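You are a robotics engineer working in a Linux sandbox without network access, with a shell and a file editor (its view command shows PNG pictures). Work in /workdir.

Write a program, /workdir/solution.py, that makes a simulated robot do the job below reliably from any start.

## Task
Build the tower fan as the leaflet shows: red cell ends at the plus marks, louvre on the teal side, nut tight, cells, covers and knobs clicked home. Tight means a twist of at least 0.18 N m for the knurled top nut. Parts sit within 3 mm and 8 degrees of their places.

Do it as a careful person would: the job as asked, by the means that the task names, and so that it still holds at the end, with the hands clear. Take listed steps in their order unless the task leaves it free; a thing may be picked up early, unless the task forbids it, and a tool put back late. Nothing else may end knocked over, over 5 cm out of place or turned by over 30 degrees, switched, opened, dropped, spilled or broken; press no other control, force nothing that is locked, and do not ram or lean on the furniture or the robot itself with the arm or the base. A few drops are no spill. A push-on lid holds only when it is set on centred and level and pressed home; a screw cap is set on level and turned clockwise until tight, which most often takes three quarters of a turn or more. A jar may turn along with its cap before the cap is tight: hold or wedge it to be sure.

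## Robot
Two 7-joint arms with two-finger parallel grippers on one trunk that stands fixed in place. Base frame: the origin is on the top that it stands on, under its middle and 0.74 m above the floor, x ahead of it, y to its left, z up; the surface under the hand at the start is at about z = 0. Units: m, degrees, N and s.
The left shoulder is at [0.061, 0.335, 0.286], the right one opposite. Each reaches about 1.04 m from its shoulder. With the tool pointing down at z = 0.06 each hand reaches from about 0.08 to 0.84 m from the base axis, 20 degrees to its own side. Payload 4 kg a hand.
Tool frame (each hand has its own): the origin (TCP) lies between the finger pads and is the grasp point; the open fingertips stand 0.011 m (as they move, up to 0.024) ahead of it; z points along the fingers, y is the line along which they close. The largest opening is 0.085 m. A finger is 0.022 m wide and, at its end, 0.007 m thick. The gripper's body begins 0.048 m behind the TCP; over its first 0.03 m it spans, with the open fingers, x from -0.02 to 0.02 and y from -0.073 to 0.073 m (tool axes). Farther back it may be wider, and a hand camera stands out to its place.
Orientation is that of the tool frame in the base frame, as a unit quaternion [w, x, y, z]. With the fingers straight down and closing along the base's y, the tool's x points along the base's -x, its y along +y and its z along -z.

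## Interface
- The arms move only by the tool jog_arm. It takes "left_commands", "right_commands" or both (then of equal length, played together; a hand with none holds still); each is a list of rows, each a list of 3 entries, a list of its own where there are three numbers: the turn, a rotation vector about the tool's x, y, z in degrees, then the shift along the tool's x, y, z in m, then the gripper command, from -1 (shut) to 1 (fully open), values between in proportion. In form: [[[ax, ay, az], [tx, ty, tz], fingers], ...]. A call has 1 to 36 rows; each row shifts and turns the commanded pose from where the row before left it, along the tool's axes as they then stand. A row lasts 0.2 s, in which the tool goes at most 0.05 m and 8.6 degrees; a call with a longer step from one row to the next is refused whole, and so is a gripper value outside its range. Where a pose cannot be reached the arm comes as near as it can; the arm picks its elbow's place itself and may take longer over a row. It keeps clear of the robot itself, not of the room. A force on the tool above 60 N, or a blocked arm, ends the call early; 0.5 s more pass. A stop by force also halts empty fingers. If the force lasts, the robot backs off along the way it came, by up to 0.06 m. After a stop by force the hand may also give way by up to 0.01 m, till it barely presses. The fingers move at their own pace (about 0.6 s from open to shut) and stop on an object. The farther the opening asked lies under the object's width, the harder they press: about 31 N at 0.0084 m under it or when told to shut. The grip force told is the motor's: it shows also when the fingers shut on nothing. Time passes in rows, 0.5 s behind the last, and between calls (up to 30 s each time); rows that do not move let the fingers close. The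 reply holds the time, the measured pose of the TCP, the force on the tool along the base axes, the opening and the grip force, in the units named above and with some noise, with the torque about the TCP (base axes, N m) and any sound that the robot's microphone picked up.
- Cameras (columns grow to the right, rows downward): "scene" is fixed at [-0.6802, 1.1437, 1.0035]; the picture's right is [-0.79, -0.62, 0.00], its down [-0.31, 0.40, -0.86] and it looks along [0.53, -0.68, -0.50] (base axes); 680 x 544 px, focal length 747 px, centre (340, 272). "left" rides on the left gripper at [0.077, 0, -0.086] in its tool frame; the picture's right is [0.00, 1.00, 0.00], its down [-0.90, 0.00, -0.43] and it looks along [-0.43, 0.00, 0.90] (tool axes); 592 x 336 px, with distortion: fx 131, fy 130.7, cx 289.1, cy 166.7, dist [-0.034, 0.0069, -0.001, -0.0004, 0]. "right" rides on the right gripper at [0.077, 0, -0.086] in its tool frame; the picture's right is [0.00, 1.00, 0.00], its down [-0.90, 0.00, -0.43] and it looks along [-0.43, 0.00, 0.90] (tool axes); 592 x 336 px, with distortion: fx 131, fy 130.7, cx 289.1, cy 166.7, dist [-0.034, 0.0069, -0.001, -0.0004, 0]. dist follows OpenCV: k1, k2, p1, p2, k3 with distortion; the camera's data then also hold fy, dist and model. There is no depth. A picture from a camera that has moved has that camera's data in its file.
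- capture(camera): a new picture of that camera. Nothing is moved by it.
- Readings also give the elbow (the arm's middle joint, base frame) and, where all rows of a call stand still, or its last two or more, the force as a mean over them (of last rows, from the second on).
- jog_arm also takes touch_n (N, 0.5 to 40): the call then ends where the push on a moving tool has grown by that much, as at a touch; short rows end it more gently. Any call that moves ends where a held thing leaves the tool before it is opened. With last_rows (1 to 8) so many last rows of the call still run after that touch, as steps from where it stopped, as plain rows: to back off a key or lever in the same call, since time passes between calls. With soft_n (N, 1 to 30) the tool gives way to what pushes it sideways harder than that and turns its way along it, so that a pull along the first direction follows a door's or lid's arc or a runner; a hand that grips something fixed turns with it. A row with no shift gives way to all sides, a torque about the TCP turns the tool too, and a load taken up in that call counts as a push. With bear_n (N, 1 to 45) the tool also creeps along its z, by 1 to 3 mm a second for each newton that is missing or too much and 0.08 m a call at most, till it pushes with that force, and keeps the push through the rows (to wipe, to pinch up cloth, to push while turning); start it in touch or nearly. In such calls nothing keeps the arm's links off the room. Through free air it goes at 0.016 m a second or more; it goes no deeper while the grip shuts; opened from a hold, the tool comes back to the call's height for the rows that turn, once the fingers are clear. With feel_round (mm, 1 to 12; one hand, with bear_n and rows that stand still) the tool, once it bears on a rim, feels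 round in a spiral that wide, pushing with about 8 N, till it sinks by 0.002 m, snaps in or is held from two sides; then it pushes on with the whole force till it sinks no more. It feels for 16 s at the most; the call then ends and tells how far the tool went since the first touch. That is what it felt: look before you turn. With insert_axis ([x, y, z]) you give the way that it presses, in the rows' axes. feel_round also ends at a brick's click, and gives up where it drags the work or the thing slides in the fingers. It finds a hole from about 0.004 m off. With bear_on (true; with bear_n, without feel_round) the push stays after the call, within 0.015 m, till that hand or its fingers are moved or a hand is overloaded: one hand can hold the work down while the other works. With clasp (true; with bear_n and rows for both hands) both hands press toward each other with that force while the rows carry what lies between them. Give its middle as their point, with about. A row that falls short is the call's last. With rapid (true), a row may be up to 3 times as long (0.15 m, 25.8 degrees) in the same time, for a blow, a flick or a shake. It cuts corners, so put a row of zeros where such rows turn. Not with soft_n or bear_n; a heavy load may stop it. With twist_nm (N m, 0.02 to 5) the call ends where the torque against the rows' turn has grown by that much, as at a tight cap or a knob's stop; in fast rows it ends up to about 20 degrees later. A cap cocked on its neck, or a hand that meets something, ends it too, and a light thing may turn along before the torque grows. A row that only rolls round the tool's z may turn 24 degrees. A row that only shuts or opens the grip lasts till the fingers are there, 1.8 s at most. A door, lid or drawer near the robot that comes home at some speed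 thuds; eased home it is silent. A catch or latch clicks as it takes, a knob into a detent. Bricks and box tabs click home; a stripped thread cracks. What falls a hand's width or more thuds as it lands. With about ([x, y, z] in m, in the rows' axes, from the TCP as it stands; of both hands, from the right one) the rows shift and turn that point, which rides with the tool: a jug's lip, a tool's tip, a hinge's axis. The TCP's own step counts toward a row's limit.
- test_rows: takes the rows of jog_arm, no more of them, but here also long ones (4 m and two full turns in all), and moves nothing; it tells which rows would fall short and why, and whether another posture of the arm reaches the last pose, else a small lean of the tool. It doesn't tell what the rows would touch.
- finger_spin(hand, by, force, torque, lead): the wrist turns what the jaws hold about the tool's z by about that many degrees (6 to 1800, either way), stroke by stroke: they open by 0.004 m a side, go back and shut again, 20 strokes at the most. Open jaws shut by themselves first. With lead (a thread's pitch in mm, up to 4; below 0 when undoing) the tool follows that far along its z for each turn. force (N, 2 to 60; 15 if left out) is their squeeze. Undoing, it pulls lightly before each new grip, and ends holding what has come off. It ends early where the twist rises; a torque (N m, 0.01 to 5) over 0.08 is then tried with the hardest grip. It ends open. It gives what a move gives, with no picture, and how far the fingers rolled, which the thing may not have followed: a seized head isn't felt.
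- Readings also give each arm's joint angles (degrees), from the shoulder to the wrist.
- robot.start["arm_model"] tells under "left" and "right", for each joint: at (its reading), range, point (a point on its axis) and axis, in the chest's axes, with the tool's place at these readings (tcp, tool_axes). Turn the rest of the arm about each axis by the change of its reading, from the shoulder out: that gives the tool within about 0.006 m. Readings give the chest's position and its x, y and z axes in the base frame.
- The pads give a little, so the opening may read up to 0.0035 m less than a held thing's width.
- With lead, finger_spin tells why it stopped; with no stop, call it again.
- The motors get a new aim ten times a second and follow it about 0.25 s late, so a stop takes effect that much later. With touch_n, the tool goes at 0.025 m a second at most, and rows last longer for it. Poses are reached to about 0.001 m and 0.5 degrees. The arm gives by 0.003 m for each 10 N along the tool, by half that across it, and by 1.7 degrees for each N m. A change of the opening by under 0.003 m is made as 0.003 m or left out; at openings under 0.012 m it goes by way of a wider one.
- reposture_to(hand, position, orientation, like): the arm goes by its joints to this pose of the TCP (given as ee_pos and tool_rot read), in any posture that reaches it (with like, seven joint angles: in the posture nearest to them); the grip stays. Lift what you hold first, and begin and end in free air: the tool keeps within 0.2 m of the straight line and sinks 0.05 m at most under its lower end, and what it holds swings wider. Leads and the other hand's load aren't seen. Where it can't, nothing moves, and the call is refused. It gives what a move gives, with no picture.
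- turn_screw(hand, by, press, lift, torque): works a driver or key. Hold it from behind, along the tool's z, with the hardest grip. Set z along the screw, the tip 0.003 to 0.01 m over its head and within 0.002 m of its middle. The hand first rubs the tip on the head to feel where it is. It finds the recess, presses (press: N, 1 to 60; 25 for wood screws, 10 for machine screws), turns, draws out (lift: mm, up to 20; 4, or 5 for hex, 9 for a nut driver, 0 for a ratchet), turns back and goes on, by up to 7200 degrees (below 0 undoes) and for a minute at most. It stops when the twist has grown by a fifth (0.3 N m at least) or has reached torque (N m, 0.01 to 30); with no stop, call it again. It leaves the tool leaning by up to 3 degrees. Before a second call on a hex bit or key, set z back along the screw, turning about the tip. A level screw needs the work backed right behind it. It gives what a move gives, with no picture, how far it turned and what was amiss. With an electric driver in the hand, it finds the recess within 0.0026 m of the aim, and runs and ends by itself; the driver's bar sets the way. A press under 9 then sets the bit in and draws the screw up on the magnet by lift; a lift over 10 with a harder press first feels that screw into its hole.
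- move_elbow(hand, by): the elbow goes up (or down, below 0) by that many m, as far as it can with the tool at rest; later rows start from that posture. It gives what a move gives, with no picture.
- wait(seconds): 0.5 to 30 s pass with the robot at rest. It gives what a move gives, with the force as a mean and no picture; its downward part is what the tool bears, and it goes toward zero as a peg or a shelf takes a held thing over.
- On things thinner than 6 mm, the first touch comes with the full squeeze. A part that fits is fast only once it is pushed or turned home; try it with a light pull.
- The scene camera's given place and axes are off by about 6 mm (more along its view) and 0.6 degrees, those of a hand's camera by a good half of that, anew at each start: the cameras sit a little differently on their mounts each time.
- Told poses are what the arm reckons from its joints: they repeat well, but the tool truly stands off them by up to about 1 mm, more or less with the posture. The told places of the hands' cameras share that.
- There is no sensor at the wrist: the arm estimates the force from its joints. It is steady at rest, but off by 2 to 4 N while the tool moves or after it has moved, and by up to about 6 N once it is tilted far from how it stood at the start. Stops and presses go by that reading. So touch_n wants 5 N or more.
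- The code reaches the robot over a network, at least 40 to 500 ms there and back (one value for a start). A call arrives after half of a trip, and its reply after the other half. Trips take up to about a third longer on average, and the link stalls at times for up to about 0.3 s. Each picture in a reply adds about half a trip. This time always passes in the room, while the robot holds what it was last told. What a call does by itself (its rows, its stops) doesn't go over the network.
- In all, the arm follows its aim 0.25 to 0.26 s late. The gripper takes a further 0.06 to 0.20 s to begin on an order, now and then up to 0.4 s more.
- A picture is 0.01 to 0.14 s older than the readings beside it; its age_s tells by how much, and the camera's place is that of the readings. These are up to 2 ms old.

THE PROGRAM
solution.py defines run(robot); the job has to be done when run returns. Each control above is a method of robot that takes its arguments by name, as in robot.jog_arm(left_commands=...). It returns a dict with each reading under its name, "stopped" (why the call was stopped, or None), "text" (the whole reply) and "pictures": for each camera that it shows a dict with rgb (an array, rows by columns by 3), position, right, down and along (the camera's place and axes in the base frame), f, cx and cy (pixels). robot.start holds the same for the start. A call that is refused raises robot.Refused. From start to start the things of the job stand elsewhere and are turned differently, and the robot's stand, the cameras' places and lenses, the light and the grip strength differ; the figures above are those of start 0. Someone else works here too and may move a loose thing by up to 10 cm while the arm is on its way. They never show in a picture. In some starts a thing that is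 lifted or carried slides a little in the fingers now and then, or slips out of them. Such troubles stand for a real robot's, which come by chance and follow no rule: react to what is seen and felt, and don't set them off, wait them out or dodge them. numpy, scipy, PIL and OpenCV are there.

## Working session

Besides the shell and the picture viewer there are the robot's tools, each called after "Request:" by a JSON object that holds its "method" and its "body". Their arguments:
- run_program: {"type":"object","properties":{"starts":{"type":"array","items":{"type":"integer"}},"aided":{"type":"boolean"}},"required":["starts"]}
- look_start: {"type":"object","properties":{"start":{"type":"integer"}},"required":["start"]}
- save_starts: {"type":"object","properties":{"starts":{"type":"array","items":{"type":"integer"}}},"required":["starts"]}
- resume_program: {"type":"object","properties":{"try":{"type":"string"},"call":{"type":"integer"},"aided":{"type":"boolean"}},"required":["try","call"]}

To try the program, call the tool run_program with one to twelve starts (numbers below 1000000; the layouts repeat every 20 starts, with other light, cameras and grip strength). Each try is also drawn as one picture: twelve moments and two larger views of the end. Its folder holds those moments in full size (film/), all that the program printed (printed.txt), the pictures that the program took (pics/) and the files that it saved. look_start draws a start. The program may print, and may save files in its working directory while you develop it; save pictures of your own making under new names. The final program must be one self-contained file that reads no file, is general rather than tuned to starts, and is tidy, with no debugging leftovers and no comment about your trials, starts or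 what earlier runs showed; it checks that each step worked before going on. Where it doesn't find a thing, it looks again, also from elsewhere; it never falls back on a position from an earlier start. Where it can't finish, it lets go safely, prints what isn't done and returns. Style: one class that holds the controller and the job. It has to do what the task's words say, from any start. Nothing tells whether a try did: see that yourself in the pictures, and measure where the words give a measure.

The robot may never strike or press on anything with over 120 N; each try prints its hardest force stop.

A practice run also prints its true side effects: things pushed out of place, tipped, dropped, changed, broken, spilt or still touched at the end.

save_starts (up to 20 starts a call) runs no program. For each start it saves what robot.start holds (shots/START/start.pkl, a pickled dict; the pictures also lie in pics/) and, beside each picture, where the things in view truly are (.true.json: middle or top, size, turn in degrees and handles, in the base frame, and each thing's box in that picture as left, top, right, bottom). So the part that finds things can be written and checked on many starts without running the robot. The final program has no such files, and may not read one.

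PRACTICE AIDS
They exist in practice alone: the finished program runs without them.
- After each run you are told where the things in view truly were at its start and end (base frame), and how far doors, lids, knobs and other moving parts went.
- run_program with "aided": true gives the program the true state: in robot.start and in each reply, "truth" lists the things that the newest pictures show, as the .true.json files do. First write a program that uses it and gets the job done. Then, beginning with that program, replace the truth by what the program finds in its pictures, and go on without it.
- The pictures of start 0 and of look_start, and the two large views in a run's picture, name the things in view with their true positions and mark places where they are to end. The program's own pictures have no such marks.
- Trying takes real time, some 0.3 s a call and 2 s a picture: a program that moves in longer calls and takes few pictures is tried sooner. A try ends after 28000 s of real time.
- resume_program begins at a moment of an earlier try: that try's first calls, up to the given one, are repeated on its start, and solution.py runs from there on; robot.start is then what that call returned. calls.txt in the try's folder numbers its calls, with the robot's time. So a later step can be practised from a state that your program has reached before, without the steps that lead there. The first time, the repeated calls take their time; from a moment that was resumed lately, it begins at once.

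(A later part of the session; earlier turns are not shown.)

```bash
cd /workdir && cat src/c_parts.py src/d_planning.py
```

```text
# ---------------------------------------------------------------- the fan's parts
# The base's frame has its origin on the table, x toward the plus marks and the teal strip toward -y.
# Any other part's frame has its origin in the part's middle and z up as the part is built in.
# A kind has its shape (solids), the turns that leave it the same, the grips that build it in, the ways it can
# lie (rests), more that it takes up (extras), and coloured spots to know it by.

Grip = namedtuple("Grip", "pose width cost")
Kind = namedtuple("Kind", "colour solids turns grips rests extras spots", defaults=[[], []])
Step = namedtuple("Step", "name kind seat entry slack release push spot")


def grips(width, low, yaws, pitches, cost=0.0, ahead=0):
    """Grips across `width` whose pads reach down to `low`, `ahead` of the part's middle (mm)."""
    result = []
    for yaw, pitch in itertools.product(yaws, pitches):
        rotation, lean = pointing_down(yaw, pitch), np.sin(np.radians(pitch))
        tip = spin(EZ, yaw) @ np.array([10 * lean + ahead, 0, low + 11 * abs(lean)]) * MM
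        pose = frame(tip - rotation[:, 2] * fingertip(width * MM), rotation)
        result.append(Grip(pose, width * MM, cost + (pitch / 60) ** 2))
    return result


def flat_grips(width, depth, yaws):
    """Grips that take a lying panel near its end, by a corner of the pads that reaches `depth` past its middle."""
    result = []
    for pitch in (48, 56, 64, -28, -36, -46, -58):
        corner = 10 * abs(np.sin(np.radians(pitch))) + 11 * np.cos(np.radians(pitch))
        result += grips(width, 33, yaws, (pitch,), 2, np.sign(pitch) * (depth - corner))
    return result


def upright_turns(count):
    return [standing(0, 0, 0, yaw) for yaw in np.arange(count) * 360 / count]


def either_way_up(poses, axis):
    return poses + [pose @ frame(rotation=spin(axis, 180)) for pose in poses]


ROUND, TWOFOLD, KEYED = upright_turns(24), upright_turns(2), upright_turns(1)
LENGTHWISE, CROSSWISE = (0, 180), (90, 270)
LEANS = (0, 12, -12, 24, -24, 36, -36, 48, -48, 60)
ROD_LEANS = (0, -35, -42, 55, 62)
SPARE_LEANS = (0, 24, -24, -30, 36, -36, -42, 48, 54, 60, 66)
UP, OVER, ON_SIDE, ON_END = np.eye(3), spin(EX, 180), spin(EX, 90), spin(EY, 90)
PANEL = slab(55, 3, (-58.5, 58.5))
PANEL_GRIPS = grips(55, 38, CROSSWISE, LEANS) + flat_grips(55, 2.5, CROSSWISE)
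GROOVES = [slab(0.2, 4.2, (-59, 59), 0, -5, y) for y in (-22.3, 22.3)]
RACKED = [("side", standing(-75 * MM, 0, 65 * MM, 180)), ("side", standing(-25 * MM, 0, 65 * MM))] + [
    (kind, frame((56 * MM, y * MM, 64.5 * MM), spin(EX, -3))) for kind, y in (("louvre", -21), ("mesh", 27))]
KINDS = {
    "base": Kind("white", [slab(108, 132, (2, 13.7), 12), peg(5.9, (13.7, 151.4))], ROUND,
                 grips(6, 122, (0,), (0, -45, 45)) + grips(6, 135, (0,), (0, -45, 45), 0.5), [UP],
                 [block((21.3 * s, 36.5 * s), (-30.3, 30.3), (13, 27)) for s in (-1, 1)]
                 + [block((-38, 38), (-68, -60), (0, 15))],
                 [("teal", slab(70, 12, (9, 11), y=-65))]),
    "rack": Kind("dark", [slab(189, 75, (0, 6))], KEYED, [], [UP],
                 [slab(24, 44, (6, 24), x=x) for x in (-75, -25)] + [slab(44, 16, (6, 24), 0, 56, y) for y in (-24, 24)]),
    "cell": Kind("green", [tube((-0.0325, 0, 0), (0.0325, 0, 0), 0.0088)], KEYED,
                 grips(18, -7, LENGTHWISE, LEANS + (30, -30)), [UP], spots=[("red", slab(10, 16, (0, 6), x=27))]),
    "cover": Kind("cream", [slab(75, 29, (-11, 11))], TWOFOLD,
                  grips(29, -6, LENGTHWISE, LEANS + (30, -30)), [UP, ON_SIDE, ON_END, OVER]),
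    "motor": Kind("dark", [peg(39.5, (-8.5, 8.5))], either_way_up(ROUND, EX),
                  grips(40, -4, (0,), ROD_LEANS), [UP, ON_END], spots=[("black", peg(7, (7.5, 8.5)))]),
    "drum": Kind("blue", [peg(39, (-15.5, 15.5))], either_way_up(ROUND, EX), grips(39, -10, (0,), ROD_LEANS), [UP, ON_END]),
    "side": Kind("white", [slab(10, 54, (-59, 59))] + GROOVES, either_way_up(KEYED, EX),
                 grips(54, 30, (0,), LEANS) + grips(54, 30, (180,), LEANS, 0.3) + flat_grips(54, 4.5, LENGTHWISE),
                 [UP, ON_END, ON_END.T, ON_SIDE]),
    "louvre": Kind("teal", [PANEL], either_way_up(TWOFOLD, EX), PANEL_GRIPS, [ON_SIDE]),
    "mesh": Kind("pale", [PANEL], either_way_up(TWOFOLD, EX), PANEL_GRIPS, [ON_SIDE]),
    "plate": Kind("white", [slab(75, 58, (-8.5, 2.2))], TWOFOLD, grips(58, -8, LENGTHWISE, LEANS),
                  [UP, ON_END, OVER, spin(EX, 163)],
                  [peg(4, (2.2, 11), x) for x in (-26, 26)] + [slab(60, 44, (-11, -8.5))]),
    "nut": Kind("pale", [peg(24.2, (-1.5, 10)), peg(15, (-10, -1.5))], ROUND, grips(25, 0, (0,), (0,)),
                [UP, ON_END, OVER, spin(EY, 61)]),
    "knob": Kind("teal", [peg(14.8, (-7, 7))], ROUND, grips(16, -4, (0,), LEANS[:7]), [UP, ON_END, OVER]),
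}


def bulk(thing):
    """All that a thing takes up where it is."""
    return posed(thing.pose, KINDS[thing.kind].solids + KINDS[thing.kind].extras)


def carrying(name, riders):
    """The base or the rack as one shape with the parts (kind and seat) that it carries."""
    kind = KINDS[name]
    shapes = [(KINDS[rider].colour, posed(seat, KINDS[rider].solids)) for rider, seat in riders]
    return kind._replace(solids=kind.solids + [solid for _, solids in shapes for solid in solids],
                         spots=kind.spots or [(colour, solids[0]) for colour, solids in shapes])


def limits_of(solids):
    """The lowest and the highest corner of the box round some solids."""
    reach = np.array([np.abs(solid.pose[:3, :3]) @ solid.half for solid in solids])
    middles = np.array([solid.pose[:3, 3] for solid in solids])
    return (middles - reach).min(0), (middles + reach).max(0)


def resting(kind, rotation):
    """The pose of a thing that rests on the table at the origin."""
    pose = frame(rotation=rotation)
    return raised(pose, -limits_of(posed(pose, kind.solids + kind.extras))[0][2])


def righted(kind, pose):
    """The pose the right way up, if the thing is the same either way up."""
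    return max((pose @ turn for turn in kind.turns), key=lambda turned: turned[2, 2].round(1))


def nearest_rest(part):
    """The rest that is most like how a part lies, and by how many degrees they differ."""
    kind = KINDS[part.kind]
    cosines = [max(rest[2] @ (part.pose @ turn)[2, :3] for turn in kind.turns) for rest in kind.rests]
    return kind.rests[np.argmax(cosines)], np.degrees(np.arccos(min(max(cosines), 1)))


def is_between_pads(kind, in_hand, width):
    """Whether the fingers could hold a part at that pose in the tool's frame."""
    pads = np.array([(x, 0, z) for x in range(-11, 12, 2) for z in range(-36, 1, 2)]) * MM + fingertip(width) * EZ
    return min(distance(solid, pads).min() for solid in posed(in_hand, kind.solids)) < 0


def spare_grips(part):
    """Grips of all sorts on a part as it lies."""
    kind, rest = KINDS[part.kind], frame(rotation=nearest_rest(part)[0])
    low, high = np.divide(limits_of(posed(rest, kind.solids[:1])), MM)
    floor = limits_of(posed(rest, kind.solids + kind.extras))[0][2] / MM
    depth = max(floor + min(2, (high[2] - floor) / 2 - 2.5), high[2] - 20)
    result = []
    for across, yaws in ((1, LENGTHWISE), (0, CROSSWISE)):
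        width, end = high[across] - low[across], high[1 - across] - 14
        if width < WIDEST / MM - 6:
            for ahead in (0, 5, -5) if end < 12 else (0, end, -end):
                result += grips(width, depth, yaws, SPARE_LEANS, 0.3 * bool(ahead) + width / 150, ahead)
    return [grip._replace(pose=inverse(rest) @ grip.pose) for grip in result]


def step(name, kind, place, entry, slack, yaw=0, release=0, push=0, spot=(0, 0)):
    """Lengths in mm. A part meets the tower `entry` over its place, and is inside its guides at `slack` over it.

    It is let go `release` over its place, then pressed with `push` N on its top, at `spot` from its middle.
    """
    seat = standing(*np.multiply(place, MM), yaw)
    return Step(name, kind, seat, entry * MM, slack * MM, release * MM, push, np.multiply(spot, MM))


CLICK, FIRM, HARDEST = 34, 14, 40
STEPS = [
    step("first cell", "cell", (0, -46.1, 23), 14, 7.5, push=CLICK),
    step("second cell", "cell", (0, 46.1, 23), 14, 7.5, push=CLICK),
    step("first cover", "cover", (0, -46.1, 25), 19, 6, push=CLICK),
    step("second cover", "cover", (0, 46.1, 25), 19, 6, push=CLICK),
    step("ring motor", "motor", (0, 0, 23), 138, 18, release=10),
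    step("first drum", "drum", (0, 0, 48), 120, 8),
    step("second drum", "drum", (0, 0, 80), 88, 8),
    step("third drum", "drum", (0, 0, 112), 56, 8),
    step("first side", "side", (29, 0, 73), 13, 5, push=FIRM),
    step("second side", "side", (-29, 0, 73), 13, 5, yaw=180, push=FIRM),
    step("louvre", "louvre", (0, -22.4, 72.5), 118, 40, release=30, push=FIRM, spot=(0, -1)),
    step("mesh", "mesh", (0, 22.4, 72.5), 118, 40, release=30, push=FIRM, spot=(0, 1)),
    step("top plate", "plate", (0, 0, 137), 24, 3.5, push=FIRM, spot=(0, 21)),
    step("nut", "nut", (0, 0, 149.5), 13, 9.5, release=5),
    step("first knob", "knob", (26.1, 0, 146.5), 9, 4.5, push=CLICK, spot=(2, 0)),
    step("second knob", "knob", (-26.1, 0, 146.5), 9, 4.5, push=CLICK, spot=(-2, 0)),
]


def touches(spot, yaws, pitches):
    """Poses of the shut fingers that rest on a spot from above, and what each costs."""
    poses, costs = [], []
    for yaw, pitch in itertools.product(yaws, pitches):
        rotation = pointing_down(yaw, pitch)
        poses.append(frame(spot + rotation @ (np.sign(pitch) * 10.5 * MM, 0, -fingertip(0)), rotation))
        costs.append((pitch / 45) ** 2)
    return np.array(poses), np.array(costs)


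def presses(step):
    """The touches, in the base's frame, that press on a part in its seat.

    A knob jams unless the fingertips lie flat on it; a panel may wedge between them if it is in line with their gap.
    """
    spot = step.seat[:3, 3] + (*step.spot, limits_of(KINDS[step.kind].solids)[1][2])
    if step.kind == "knob":
        return touches(spot, range(0, 360, 15), (0,))
    return touches(spot, (30, 150, 210, 330) if step.kind in ("louvre", "mesh") else LENGTHWISE, LEANS)


# ---------------------------------------------------------------- planning

Way = namedtuple("Way", "poses joints cost")
Plan = namedtuple("Plan", "hand part grip opening way cost")
JOINT_WEIGHTS = np.array([1.0, 1.0, 0.8, 0.8, 0.5, 0.5, 0.25])
SWIVELS = (0, -25, 25, -55, 55)
TIGHTEST = 1.0 * MM
HOVER = 0.045
CARRY_HEIGHT = 0.185
LEEWAY = 4 * MM  # over the table, from where a part is lowered by feel


def loosened(width):
    """The opening that lets go of a part."""
    return max(width + 6 * MM, 13 * MM)


def crowding(room):
    return 2 * (1 - room / 0.012).clip(0) ** 2


def best_way(arm, paths, beads, solids, near, bias=0.0):
    """The cheapest of some paths of tool poses (paths x poses x 4 x 4) with the posture at its start, or None."""
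    if not len(paths):
        return None
    paths = np.array(paths)
    count, length = paths.shape[:2]
    room = clearance(solids, placed_beads(paths.reshape(-1, 4, 4), beads), beads[:, 3]).reshape(count, length).min(1)
    open_paths = np.flatnonzero(room > TIGHTEST)
    if not len(open_paths):
        return None
    index, joints = postures(arm, paths[open_paths, -1], SWIVELS)
    index = open_paths[index]
    cost = (crowding(room) + bias)[index]
    margin, wrist = np.full(len(index), np.inf), np.full(len(index), np.inf)
    for k in reversed(range(length)):
        if not len(index):
            return None
        joints, reached = follow(arm, joints, paths[index, k], 3)
        margin = np.minimum(margin, limit_margin(arm, joints))
        wrist = np.minimum(wrist, np.minimum(np.abs(joints[:, 5]), joints[:, 3] - 0.2))
        keep = reached & (margin > np.radians(2)) & (wrist > np.radians(6))
        if k in (0, length - 1):
            free = arm_clearance(arm, joints[keep], solids, beads[-1:])
            cost[keep] += np.where(free > 4 * MM, 0.5 * crowding(free / 2.5), np.inf)
            keep &= np.isfinite(cost)
        index, joints, cost, margin, wrist = (a[keep] for a in (index, joints, cost, margin, wrist))
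    if not len(index):
        return None
    cost += (1 - margin / np.radians(15)).clip(0) ** 2 + (1 - wrist / np.radians(25)).clip(0) ** 2
    cost += 0.12 * np.linalg.norm((joints - near) * JOINT_WEIGHTS, axis=1) + 0.3 * np.abs(joints[:, 2])
    cost += 4 * sum(np.abs(joints - posture).max(1) < 0.7 for posture in arm.shunned)
    best = np.argmin(cost)
    return Way(paths[index[best]], joints[best], float(cost[best]))


def line(a, b, count):
    """Poses along a straight line, with both ends."""
    return np.array([blend(a, b, share) for share in np.linspace(0, 1, count)])


def way_down(at):
    """Poses that lead from afar to the hovering place over a tool pose, and from there straight down."""
    hover = raised(at, HOVER)
    return [shifted(hover, 0.04 * EZ - 0.03 * at[:3, 2]), hover, raised(at, HOVER / 2), at]


def sweep_is_free(arm, a, b, solids, beads, needed):
    """Whether the arm can swing straight from one posture to another."""
    joints = np.linspace(a, b, int(np.linalg.norm((b - a) * JOINT_WEIGHTS) / 0.03) + 3)
    tool = forward(arm, joints)[0][:, 7]
    along = unit(tool[-1] - tool[0])
    share = ((tool - tool[0]) @ along).clip(0, np.linalg.norm(tool[-1] - tool[0]))
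    if np.linalg.norm(tool - tool[0] - np.outer(share, along), axis=1).max() > 0.15:
        return False
    if tool[:, 2].min() < min(tool[0, 2], tool[-1, 2]) - 0.035:
        return False
    return all(arm_clearance(arm, part, solids, beads).min() > needed for part in (joints[1::4], joints[1:-1]))


def tool_track(arm, a, b):
    """The tool's poses, a row apart, in a straight swing from one posture to another."""
    fine = tool_poses(*forward(arm, np.linspace(a, b, 200))[::2])
    shift = np.linalg.norm(np.diff(fine[:, :3, 3], axis=0), axis=1)
    turn = np.linalg.norm(rotation_vector(fine[:-1, :3, :3].transpose(0, 2, 1) @ fine[1:, :3, :3]), axis=1)
    rows = np.r_[0, np.cumsum(np.maximum(shift / 0.04, np.degrees(turn) / 7))]
    return fine[np.searchsorted(rows, np.linspace(0, rows[-1], int(rows[-1]) + 2)[1:]).clip(0, 199)]


def can_trace(arm, joints, track, end, solids):
    """Whether the arm, moving its joints as little as it can, follows a track freely and ends near `end`."""
    trace = [joints]
    for pose in track:
        posture, reached = follow(arm, trace[-1][None], pose[None], 3)
        if not reached[0] or np.abs(posture[0] - trace[-1]).max() > 0.3:
            return False
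        trace.append(posture[0])
    trace = np.array(trace)
    return (np.abs(trace[-1] - end).max() < np.radians(35) and limit_margin(arm, trace).min() > np.radians(4)
            and arm_clearance(arm, trace, solids, hand_beads(0)[-1:]).min() > 0.01)


def find_route(arm, start, goal, solids, beads, rng, direct):
    """Postures that lead from `start` to `goal` in free straight swings (in one only if `direct`), or None."""
    ends = np.array([start, goal])
    room = np.minimum(arm_clearance(arm, ends, solids, beads), 0.022) - 2 * MM
    if direct and sweep_is_free(arm, start, goal, solids, beads, room.min()):
        return [goal]
    for spread in (0.06, 0.12, 0.2):
        seeds = start + rng.uniform(-0.15, 1.15, (120, 1)).clip(0, 1) * (goal - start)
        seeds += rng.normal(0, 2 * spread, seeds.shape)
        points, _, rotation = forward(arm, seeds)
        poses = tool_poses(points, rotation)
        poses[:, :2, 3] = (poses[:, :2, 3] + rng.normal(0, spread / 2, (120, 2))).clip((-0.2, -0.7), (0.45, 0.7))
        poses[:, 2, 3] = rng.uniform(0.16, 0.26 + spread, 120)
        nodes = follow(arm, seeds, poses, 4)[0]
        nodes = nodes[limit_margin(arm, nodes) > np.radians(5)]
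        nodes = np.vstack([ends, nodes[arm_clearance(arm, nodes, solids, beads) > 0.025]])
        needed = np.r_[room, np.full(len(nodes) - 2, 0.02)]
        length = np.linalg.norm((nodes[:, None] - nodes) * JOINT_WEIGHTS, axis=2) + 0.5
        length[0, 1] = length[1, 0] = np.inf
        checked = set()
        for _ in range(150):
            before = dijkstra(length, indices=1, return_predecessors=True)[1]
            if before[0] < 0:
                break
            path = [0]
            while path[-1] != 1:
                path.append(before[path[-1]])
            for i, j in zip(path, path[1:]):
                if (i, j) not in checked and not sweep_is_free(
                        arm, nodes[i], nodes[j], solids, beads, min(needed[i], needed[j])):
                    length[i, j] = length[j, i] = np.inf
                    break
                checked.add((i, j))
            else:
                return list(nodes[path[1:]])
    return None
```

```bash
cd /workdir && cat src/e_edges.py src/f_finding.py
```

```text
# ---------------------------------------------------------------- fitting shapes to pictures

View = namedtuple("View", "hand image told pose lens solids beads clear tint")
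Edges = namedtuple("Edges", "points pull rim offsets strength peaks")
Fit = namedtuple("Fit", "pose support evidence")
CAMERA = frame((0.077, 0, -0.086), spin(EY, -25.48) @ spin(EZ, 90))
DRAWS = np.random.default_rng(1).normal(size=(1500, 6)).clip(-2.2, 2.2) * np.linspace(0, 1, 1500)[:, None] ** 0.2


def looking_at(place, reach, azimuth, elevation):
    """The tool's pose for its camera to look at a place from some distance and direction."""
    camera = pointing_down(azimuth, elevation - 90) @ spin(EZ, 90)
    return frame(place - reach * camera[:, 2], camera) @ inverse(CAMERA)


def project(view, points):
    """Where points show in a picture; those behind the camera land outside it."""
    local = (points - view.pose[:3, 3]) @ view.pose[:3, :3]
    x, y = ((local[..., k] / local[..., 2].clip(1e-3)).clip(-3, 3) for k in (0, 1))
    fx, fy, cx, cy, k1, k2, p1, p2, k3 = view.lens
    r = x * x + y * y
    scale = 1 + r * (k1 + r * (k2 + r * k3))
    pixels = np.stack([fx * (x * scale + 2 * p1 * x * y + p2 * (r + 2 * x * x)) + cx,
                       fy * (y * scale + p1 * (r + 2 * y * y) + 2 * p2 * x * y) + cy], -1)
    return np.where(local[..., 2:] > 0.01, pixels, -99.0)


def back_project(view, pixels, height=0.0):
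    """The points at a height that pixels show; far away for those that look upward."""
    fx, fy, cx, cy, *distortion = view.lens
    flat = cv2.undistortPoints(pixels.reshape(-1, 1, 2).astype(float),
                               np.array([[fx, 0, cx], [0, fy, cy], [0, 0, 1]]), np.array(distortion))[:, 0]
    rays = np.column_stack([flat, np.ones(len(flat))]) @ view.pose[:3, :3].T
    return view.pose[:3, 3] + rays * (height - view.pose[2, 3]) / rays[:, 2:].clip(None, -1e-3)


def in_picture(view, pixels, border=3):
    return ((pixels > border) & (pixels < np.array(view.image.shape[1::-1]) - 1 - border)).all(-1)


def sample(image, pixels):
    flat = pixels.reshape(-1, 2).astype(np.float32)
    grid = np.resize(flat, (len(flat) // 1000 + 1, 1000, 2))
    values = cv2.remap(image, grid, None, cv2.INTER_LINEAR, borderMode=cv2.BORDER_REPLICATE)
    return values.reshape(-1, *image.shape[2:])[:len(flat)].reshape(pixels.shape[:-1] + image.shape[2:])


def hidden(points, eye, solids, beads=None):
    """Which points the solids and spheres hide from an eye."""
    result = np.zeros(len(points), bool)
    if not len(points):
        return result
    rays = eye - points
    middle = points.mean(0)
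    spread, sight = np.linalg.norm(points - middle, axis=1).max(), eye - middle
    for solid in solids:
        offset = solid.pose[:3, 3] - middle
        beside = offset - sight * np.clip(offset @ sight / (sight @ sight), 0, 1)
        if np.linalg.norm(beside) > spread + np.linalg.norm(solid.half):
            continue
        start, way = (points - solid.pose[:3, 3]) @ solid.pose[:3, :3], rays @ solid.pose[:3, :3] + 1e-12
        half = solid.half - 0.4 * MM
        if solid.radius < solid.half[0] - 1e-9:
            half = half - np.array([0.3, 0.3, 0]) * solid.radius
        ends = np.sort([(-half - start) / way, (half - start) / way], axis=0)
        enter, leave = ends[0].max(1).clip(0), ends[1].min(1).clip(None, 1)
        crossed = enter < leave
        if solid.radius >= solid.half[0] - 1e-9:
            nearest = (-(start * way)[:, :2].sum(1) / (way * way)[:, :2].sum(1)).clip(enter, leave)
            crossed &= np.linalg.norm((start + nearest[:, None] * way)[:, :2], axis=1) < half[0]
        result |= crossed
    if beads is not None:
        toward = unit(-rays)
        along = (toward @ (beads[:, :3] - eye).T).clip(0, np.linalg.norm(rays, axis=1)[:, None])
        squared = ((beads[:, :3] - eye) ** 2).sum(1) - 2 * along * (toward @ (beads[:, :3] - eye).T) + along ** 2
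        result |= (squared < beads[:, 3] ** 2).any(1)
    return result


def perimeter(solid, spacing):
    """Points round a solid's cross-section, and their outward normals."""
    corners = (solid.half[:2] - solid.radius) * np.array([[1, 1], [-1, 1], [-1, -1], [1, -1]])
    points, normals = [], []
    for k, corner in enumerate(corners):
        count = max(3, int(np.ceil(1.57 * solid.radius / spacing))) if solid.radius else 0
        angles = (k + (np.arange(count) + 0.5) / max(count, 1)) * np.pi / 2
        arc = np.column_stack([np.cos(angles), np.sin(angles)])
        side = corners[(k + 1) % 4] - corner
        count = int(np.ceil(np.linalg.norm(side) / spacing - 1e-6))
        normal = np.array([-np.sin(k * np.pi / 2), np.cos(k * np.pi / 2)])
        points += [corner + solid.radius * arc,
                   corner + solid.radius * normal + np.outer((np.arange(count) + 0.5) / max(count, 1), side)]
        normals += [arc, np.tile(normal, (count, 1))]
    return np.vstack(points), np.vstack(normals)


def outline(solid, eye, spacing):
    """Points on the edges of a solid that face an eye, their tangents, and which of them are on its silhouette."""
    eye = apply(inverse(solid.pose), eye)
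    ring, normals = perimeter(solid, spacing)
    facing = ((eye[:2] - ring) * normals).sum(1) > 0
    rows = []
    for sign in (1, -1):
        lid = sign * eye[2] > solid.half[2]
        height = np.full(len(ring), sign * solid.half[2])
        rows.append(np.column_stack([ring, height, -normals[:, 1], normals[:, 0], 0 * height, facing != lid])
                    [facing | lid])
    count = int(np.ceil(2 * solid.half[2] / spacing))
    heights = ((np.arange(count) + 0.5) / count * 2 - 1) * solid.half[2]
    turning = facing != np.roll(facing, -1)
    sharp = facing & ((normals * np.roll(normals, -1, 0)).sum(1) < 0.5)
    for k in np.flatnonzero(turning | sharp):
        between = normals[k] + normals[(k + 1) % len(ring)]
        centre = np.sign(between) * (solid.half[:2] - solid.radius)
        away = eye[:2] - centre
        share = min(solid.radius / np.linalg.norm(away), 1)
        across = np.array([-away[1], away[0]]) * np.sqrt(1 - share ** 2)
        x, y = centre + solid.radius * unit(share * away + across * np.sign(across @ between))
        rows.append(np.array([(x, y, z, 0, 0, 1, turning[k]) for z in heights]))
    rows = np.vstack(rows)
    return apply(solid.pose, rows[:, :3]), rows[:, 3:6] @ solid.pose[:3, :3].T, rows[:, 6] > 0


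def visible_outline(view, solids, others, spacing=2.0):
    """The edge points of solids that a view can show, about `spacing` pixels apart."""
    eye = view.pose[:3, 3]
    spacing *= np.linalg.norm(solids[0].pose[:3, 3] - eye) / view.lens[0]
    points, tangents, rim = map(np.concatenate, zip(*(outline(solid, eye, spacing) for solid in solids)))
    keep = in_picture(view, project(view, points))
    keep[keep] = ~hidden(points[keep], eye, solids + others + view.solids, view.beads)
    return points[keep], tangents[keep], rim[keep]


def measure(view, solids, others, reach):
    """The picture's contrast across each visible edge point of the solids, up to `reach` pixels from it."""
    points, tangents, rim = visible_outline(view, solids, others)
    pixels = project(view, points)
    slopes = np.stack([project(view, points + 1e-4 * axis) - pixels for axis in np.eye(3)], -1) / 1e-4
    along = unit((slopes @ tangents[..., None])[..., 0])
    across = along[:, ::-1] * (1, -1)
    offsets = np.arange(-np.ceil(reach) - 1, np.ceil(reach) + 1.1, 0.5)
    lines = pixels[:, None] + offsets[:, None] * across[:, None]
    profile = sum(sample(view.image, lines + shift * along[:, None]) for shift in (-0.8, 0, 0.8)) / 3
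    slope = gaussian_filter1d(profile, 1.0, axis=1, order=1, mode="nearest") * 2
    grey = slope.mean(2, keepdims=True)
    slope = np.sqrt(grey[..., 0] ** 2 + 2 * ((slope - grey) ** 2).mean(2))
    before, after = np.roll(slope, 1, 1), np.roll(slope, -1, 1)
    is_peak = (slope > before) & (slope >= after) & (np.abs(offsets) < offsets[-1] - 0.7)
    peaks = np.where(is_peak, offsets + 0.25 * (after - before) / (2 * slope - before - after + 1e-6), 99.0)
    return Edges(points, (across[:, None] @ slopes)[:, 0], rim, offsets, slope ** 2 / (slope ** 2 + 7.0 ** 2), peaks)


def leverage(edges, pivot):
    """By how many pixels each edge point moves across its edge for a twist in the pivot's axes."""
    turn = np.cross(edges.points - pivot[:3, 3], edges.pull)
    return np.hstack([edges.pull @ pivot[:3, :3], turn @ pivot[:3, :3]])


def nearest_peaks(edges, expected, window):
    """For each edge point the likeliest contrast peak near its expected offset, and how much that counts."""
    weights = edges.strength * np.exp(-0.5 * ((edges.peaks - expected[:, None]) / window) ** 2)
    best = (np.arange(len(weights)), weights.argmax(1))
    return edges.peaks[best], weights[best] * np.where(edges.rim, 1.0, 0.5)


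def merits(edges, offsets):
    """How well each set of offsets (sets x points) lies on contrast peaks."""
    closeness = np.exp(-0.5 * ((edges.peaks[:, None] - edges.offsets[:, None]) / 0.8) ** 2)
    table = (edges.strength[:, None] * closeness).max(2) * np.where(edges.rim, 1.0, 0.5)[:, None]
    index = np.rint(2 * (offsets - edges.offsets[0])).astype(int).clip(0, len(edges.offsets) - 1)
    return table[np.arange(len(table)), index].sum(1)


def settle(edge_sets, levers, start, sigma, prior):
    """The parameters, from `start` on, that bring the edge points onto peaks; `prior` and `sigma` hold them."""
    values = start
    for window in (1.3, 1.0, 0.7, 0.6):
        normal, right = np.eye(len(sigma)), prior / sigma
        for edges, lever in zip(edge_sets, levers):
            peaks, weights = nearest_peaks(edges, lever @ values, window)
            weighted = (lever * sigma).T * weights / 0.6 ** 2
            normal, right = normal + weighted @ (lever * sigma), right + weighted @ peaks
        values = np.linalg.solve(normal, right) * sigma
    return values


def fit_shape(views, solids, pose, spread, others=(), pivot=None, rounds=2):
    """Fits solids at about `pose` to the pictures' edges.

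    `spread` is how far it may be off along and about the pivot's axes (mm and degrees).
    """
    sigma = np.r_[np.multiply(spread[:3], MM), np.radians(spread[3:])] + 1e-7
    pivot = frame(pose[:3, 3]) if pivot is None else pivot
    in_pivot, total = inverse(pivot) @ pose, np.zeros(6)
    size = max(np.linalg.norm(apply(in_pivot, s.pose[:3, 3])) + np.linalg.norm(s.half) for s in solids)
    slack = 2 * max(sigma[:3].max(), size * sigma[3:].max())
    for attempt in range(rounds):
        reaches = [2 if attempt else min(2 + slack * v.lens[0] / gap(v.pose, pose)[0], 14) for v in views]
        edge_sets = [measure(view, posed(pose, solids), list(others), reach) for view, reach in zip(views, reaches)]
        levers = [leverage(edges, twisted(pivot, total)) for edges in edge_sets]
        twist = np.zeros(6)
        if not attempt:
            merit = sum(merits(edges, (DRAWS * sigma) @ lever.T) for edges, lever in zip(edge_sets, levers))
            twist = DRAWS[np.argmax(merit - 0.4 * ((DRAWS * (sigma > 1e-6)) ** 2).sum(1))] * sigma
        twist = settle(edge_sets, levers, twist, sigma, -total)
        total = total + twist
        pose = twisted(pivot, total) @ in_pivot
    found = np.concatenate([nearest_peaks(e, lever @ twist, 0.7)[1][e.rim] for e, lever in zip(edge_sets, levers)])
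    return Fit(pose, float(found.sum() / (len(found) + 3)), float(found.sum() / (len(found) + 19)))


def fit_mount(views, solids, pose, others=()):
    """A hand camera's offset on its mount and the pose of an upright thing, from several views of that thing."""
    sigma = np.r_[3 * MM, 3 * MM, 6 * MM, np.radians([0.35] * 3), np.full(2, 10 * MM), np.radians(3)]
    total = np.zeros(9)
    for attempt in range(5):
        views = [view._replace(pose=twisted(view.told, total[:6])) for view in views]
        edge_sets = [measure(view, posed(pose, solids), list(others), 2 if attempt else 9) for view in views]
        levers = [np.hstack([-leverage(edges, view.pose), leverage(edges, frame(pose[:3, 3]))[:, [0, 1, 5]]])
                  for edges, view in zip(edge_sets, views)]
        change = np.zeros(9)
        if not attempt:
            draws = np.random.default_rng(2).normal(size=(6000, 9)) * sigma * np.r_[[0.7] * 6, [0.3] * 3]
            change = draws[np.argmax(sum(merits(e, draws @ lever.T) for e, lever in zip(edge_sets, levers)))]
        change = settle(edge_sets, levers, change, sigma, -total)
        total += change
        pose = shifted(frame(pose[:3, 3], spin(EZ, np.degrees(change[8])) @ pose[:3, :3]), np.r_[change[6:8], 0])
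    support = [nearest_peaks(e, lever @ change, 0.7)[1][e.rim].sum() / (e.rim.sum() + 1)
               for e, lever in zip(edge_sets, levers)]
    return total[:6], pose, sorted(support)[1]


# ---------------------------------------------------------------- finding things by their colours

# Limits of log red/green, log blue/green and log brightness, each against the table beside the spot,
# and how softly they end.
ANY = (-9, 9)
COLOURS = {
    "table": ((-0.03, 0.03), (-0.03, 0.03), (-0.3, 0.12), (0.04, 0.04, 0.2)),
    "white": ((0.0, 0.13), (-0.19, -0.08), (0.1, 9), (0.08, 0.05, 0.4)),
    "cream": ((0.08, 0.25), (-0.36, -0.21), (0.2, 9), (0.08, 0.05, 0.4)),
    "shadow": ((-0.04, 0.04), (-0.04, 0.04), (-0.8, 0), (0.05, 0.05, 0.2)),
    "grey": ((-0.05, 0.3), (-0.4, 0.05), (-9, 9), (0.08, 0.08, 1)),
    "tan": ((0.1, 0.4), (-0.8, -0.24), (-1, 9), (0.08, 0.06, 0.4)),
    "pale": ((-0.04, 0.12), (-0.12, 0.04), (0.28, 9), (0.08, 0.06, 0.26)),
    "dark": ((-0.05, 0.6), (-0.6, 0.05), (-9, -0.3), (0.08, 0.08, 0.27)),
    "black": ((-0.2, 0.3), (-0.3, 0.2), (-9, -1.0), (0.2, 0.2, 0.6)),
    "green": ((-9, -0.4), (-9, -0.35), ANY, (0.25, 0.17, 1)),
    "red": ((0.45, 9), (-0.35, 0.15), ANY, (0.28, 0.15, 1)),
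    "teal": ((-9, -0.35), (-0.17, 0.05), ANY, (0.25, 0.1, 1)),
    "blue": ((-9, -0.15), (0.18, 9), ANY, (0.12, 0.1, 1)),
}
LIGHT_COLOURS = ("white", "cream", "tan", "pale", "grey")  # these cannot be told apart in glare
Sighting = namedtuple("Sighting", "pose score support")
UNSEEN = Sighting(None, 0.0, 0.0)
CELL = 3 * MM
TABLE_GREY = 105
WORKTOP = ((-0.18, 0.6), (-0.84, 0.66))
OFF_THE_TABLE = [block((-9e5, -150), (-9e5, 9e5), (-9e5, 2))] + [
    block((-9e5, 9e5), y, (-9e5, 2)) for y in ((-9e5, -810), (630, 9e5))]


def score_of(seen):
    return seen.score


def make_view(hand, picture, mount, opening, solids):
    """A hand camera's picture, with what the robot leaves clear in it, its tints against the table and its glare."""
    axes = np.column_stack([picture[name] for name in ("right", "down", "along")])
    told = frame(picture["position"], Rotation.from_matrix(axes).as_matrix())
    lens = (picture["f"], picture["fy"], picture["cx"], picture["cy"], *picture["dist"])
    beads = hand_beads(opening)
    beads = beads[beads[:, 0] < 0.03]
    beads = np.column_stack([apply(told @ inverse(CAMERA), beads[:, :3]), beads[:, 3] + 1.5 * MM])
    image = cv2.GaussianBlur(picture["rgb"].astype(np.float32), (0, 0), 0.5)
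    view = View(hand, image, told, twisted(told, mount), lens, solids, beads, None, None)

    size, logs = image.shape[1::-1], np.log(image + 3)
    tint = np.dstack([logs[..., 0] - logs[..., 1], logs[..., 2] - logs[..., 1], logs.mean(2)])
    coarse = cv2.resize(tint, None, fx=0.25, fy=0.25, interpolation=cv2.INTER_AREA)
    points = back_project(view, 4.0 * np.indices(coarse.shape[:2])[::-1].transpose(1, 2, 0) + 1.5)
    clear = ~hidden(points, view.pose[:3, 3], solids, beads).reshape(coarse.shape[:2])
    on_table = clear & (np.abs(points[:, :2] - (0.16, -0.07)) < (0.23, 0.46)).all(1).reshape(clear.shape)
    table = np.median(coarse[on_table if on_table.sum() > 50 else clear], axis=0)
    gain = np.float32(np.clip(TABLE_GREY / np.exp(table[2]), 1, 2))
    for _ in range(3):
        weight = (clear * np.exp(-0.5 * (((coarse - table) / (0.03, 0.03, 0.2)) ** 2).sum(2)))[..., None]
        spread = cv2.GaussianBlur(np.dstack([weight * (coarse - table), weight]), (0, 0), 4)
        table = table + spread[..., :3] / (spread[..., 3:] + 0.05)
    glare = (image[..., :2].max(2) > 247) & (image[..., :2].min(2) > 215)
    tint = np.dstack([tint - cv2.resize(table, size), glare]).astype(np.float32)
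    return view._replace(image=image * gain, clear=cv2.resize(clear.astype(np.float32), size), tint=tint)


def coloured(tints, colour):
    """How well tints match a colour, from 0 to 1."""
    *limits, softness = COLOURS[colour]
    low, high = np.array(limits).T
    match = (1 - np.maximum(low - tints[..., :3], tints[..., :3] - high) / softness).clip(0, 1).prod(-1)
    return np.maximum(match, tints[..., 3]) if colour in LIGHT_COLOURS else match


def colour_share(views, points, colour, others=()):
    """How much of a colour the views show at each point, and how well they see it."""
    total, seen = np.zeros(len(points)), np.zeros(len(points))
    for view in views:
        eye = view.pose[:3, 3]
        weight = (0.3 / np.linalg.norm(points - eye, axis=1).clip(0.2)) ** 3
        near = np.flatnonzero(weight > 0.1)
        pixels = project(view, points[near])
        weight = weight[near] * in_picture(view, pixels) * sample(view.clear, pixels) * ~hidden(points[near], eye, others)
        total[near] += weight * coloured(sample(view.tint, pixels), colour)
        seen[near] += weight
    return total / (seen + 0.03), seen


def lattice(area, height):
    """Points a CELL apart over an area (its x limits and its y limits), as x by y by 3."""
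    x, y = (np.arange(low, high + CELL / 2, CELL) for low, high in area)
    return np.stack(np.broadcast_arrays(x[:, None], y, height), -1)


def stencils(kind, pose):
    """A level slice through each coloured piece of a thing, and the table round it, with a weight for each point."""
    result = []
    for colour, solid in [(kind.colour, kind.solids[0])] + kind.spots:
        solid = posed(pose, [solid])[0]
        extent = np.abs(solid.pose[:3, :3]) @ solid.half
        reach = np.ceil((np.abs(solid.pose[:2, 3] - pose[:2, 3]) + extent[:2]) / CELL + 3) * CELL
        height = solid.pose[2, 3] + extent[2] * (0.95 if abs(solid.pose[2, 2]) > 0.9 or not solid.radius else 0.4)
        points = lattice(np.column_stack([pose[:2, 3] - reach, pose[:2, 3] + reach]), height)
        apart = distance(solid, points)
        inside, ring = apart < 0, (apart > CELL) & (apart < 3 * CELL)
        result.append((colour, points, inside / max(inside.sum(), 1) - ring / ring.sum()))
    reach = np.ceil(radius_of(kind) / CELL + 9) * CELL
    points = lattice(pose[:2, 3:] + (-reach, reach), 0)
    ring = np.abs(np.linalg.norm((points - pose[:3, 3])[..., :2], axis=2) - reach + 2 * CELL) < 2 * CELL
    return result + [("table", points, ring / ring.sum())]


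def radius_of(kind):
    return np.linalg.norm(kind.solids[0].half[:2]) if kind.solids[0].radius < kind.solids[0].half[0] else kind.solids[0].half.max()


def overall(scores):
    """One score from those of a thing's stencils."""
    *pieces, table = np.clip(scores, 0, 1)
    return (np.exp(np.log(np.add(pieces, 0.03)).mean(0)) - 0.03) * np.minimum(table / 0.6, 1)


def likeness(views, kind, pose, others=()):
    """How well the views show a thing's colours inside it and not round it, from 0 to 1."""
    scores = []
    for colour, points, weights in stencils(kind, pose):
        shares, seen = colour_share(views, points[weights != 0], colour, others)
        seen, inside = seen.clip(0, 0.3), weights[weights != 0] > 0
        scores.append(np.subtract(*(shares[k] @ seen[k] / (seen[k].sum() + 0.02 * k.sum() + 1e-9) for k in (inside, ~inside))))
    return float(max(overall(scores), 0))


def likely_poses(views, kind, rest, area, others, count):
    """The likeliest free places in an area for a thing that rests like `rest`, but for its place and its yaw."""
    first = posed(rest, kind.solids)[0]
    is_round = first.radius >= first.half[0] and abs(first.pose[2, 2]) > 0.9
    yaws = [0] if is_round else np.arange(0, 360 if kind.spots else 180, 5 if first.half.max() > 0.05 else 10)
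    padded = np.array(area) + np.array([-1, 1]) * np.ceil(first.half.max() / CELL + 6) * CELL
    maps, scores = {}, []
    for yaw in yaws:
        pieces = []
        for colour, points, weights in stencils(kind, standing(0, 0, 0, yaw) @ rest):
            layer = colour, round(points[0, 0, 2], 3)
            if layer not in maps:
                grid = lattice(padded, layer[1])
                maps[layer] = colour_share(views, grid.reshape(-1, 3), colour)[0].reshape(grid.shape[:2])
            pieces.append(cv2.filter2D(maps[layer], -1, weights))
        scores.append(overall(pieces))
    best, turn = np.max(scores, 0), np.argmax(scores, 0)
    within = ((grid[..., :2] >= np.array(area)[:, 0]) & (grid[..., :2] <= np.array(area)[:, 1])).all(-1)
    peaks = np.argwhere(within & (best == maximum_filter(best, 7)) & (best > 0.02))
    poses = [standing(*grid[i, j, :2], 0, yaws[turn[i, j]]) @ rest for i, j in peaks[np.argsort(-best[tuple(peaks.T)])]]
    return list(itertools.islice((pose for pose in poses if is_free(kind, pose, others)), count))


def is_free(kind, pose, others):
    """Whether a thing can be at `pose` without lying deep in other things."""
    beads = beads_in(posed(pose, kind.solids[:1]))
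    return clearance(others, beads[None, :, :3], beads[:, 3])[0] > -5 * MM


def nearest_views(views, pose, count):
    """The views that see a place from nearest."""
    seen = [colour_share([view], pose[None, :3, 3], "table")[1][0] for view in views]
    return [views[k] for k in np.argsort(seen)[::-1][:count] if seen[k] > 0]


def sighting(views, kind, pose, others):
    """A thing fitted near `pose` on the table, and how sure it is that it is there, from 0 to 1."""
    views = nearest_views(views, pose, 6)
    if not views:
        return Sighting(pose, 0.0, 0.0)
    fit = fit_shape(views, kind.solids, pose, (3, 3, 0, 0, 0, 3), others + posed(pose, kind.extras))
    return Sighting(fit.pose, float(np.sqrt(fit.support * likeness(views, kind, fit.pose, others))), fit.support)


def front_wall(views, others):
    """Solids for the cartons and the leaning leaflet that stand where the free table ends."""
    grid = lattice(((0.3, 0.62), WORKTOP[1]), 0)
    shares, seen = colour_share(views, grid.reshape(-1, 3), "table", others)
    evidence = gaussian_filter1d(((shares - 0.35) * seen.clip(0, 0.2)).reshape(grid.shape[:2]), 3, axis=1).cumsum(0)
    known = evidence.max(0) > 0.8
    y = grid[0, :, 1]
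    front = np.interp(y, y[known], grid[evidence.argmax(0), 0, 0][known]) if known.any() else np.full(len(y), 0.38)
    solids = []
    for strip in np.array_split(np.arange(len(y)), 25):
        x, across = np.percentile(front[strip], 25) / MM, (y[strip[0]] / MM - 2, y[strip[-1]] / MM + 2)
        solids += [block((x, 900), across, (0, 185)), block((x + 50, 900), across, (0, 290))]
    return solids
```

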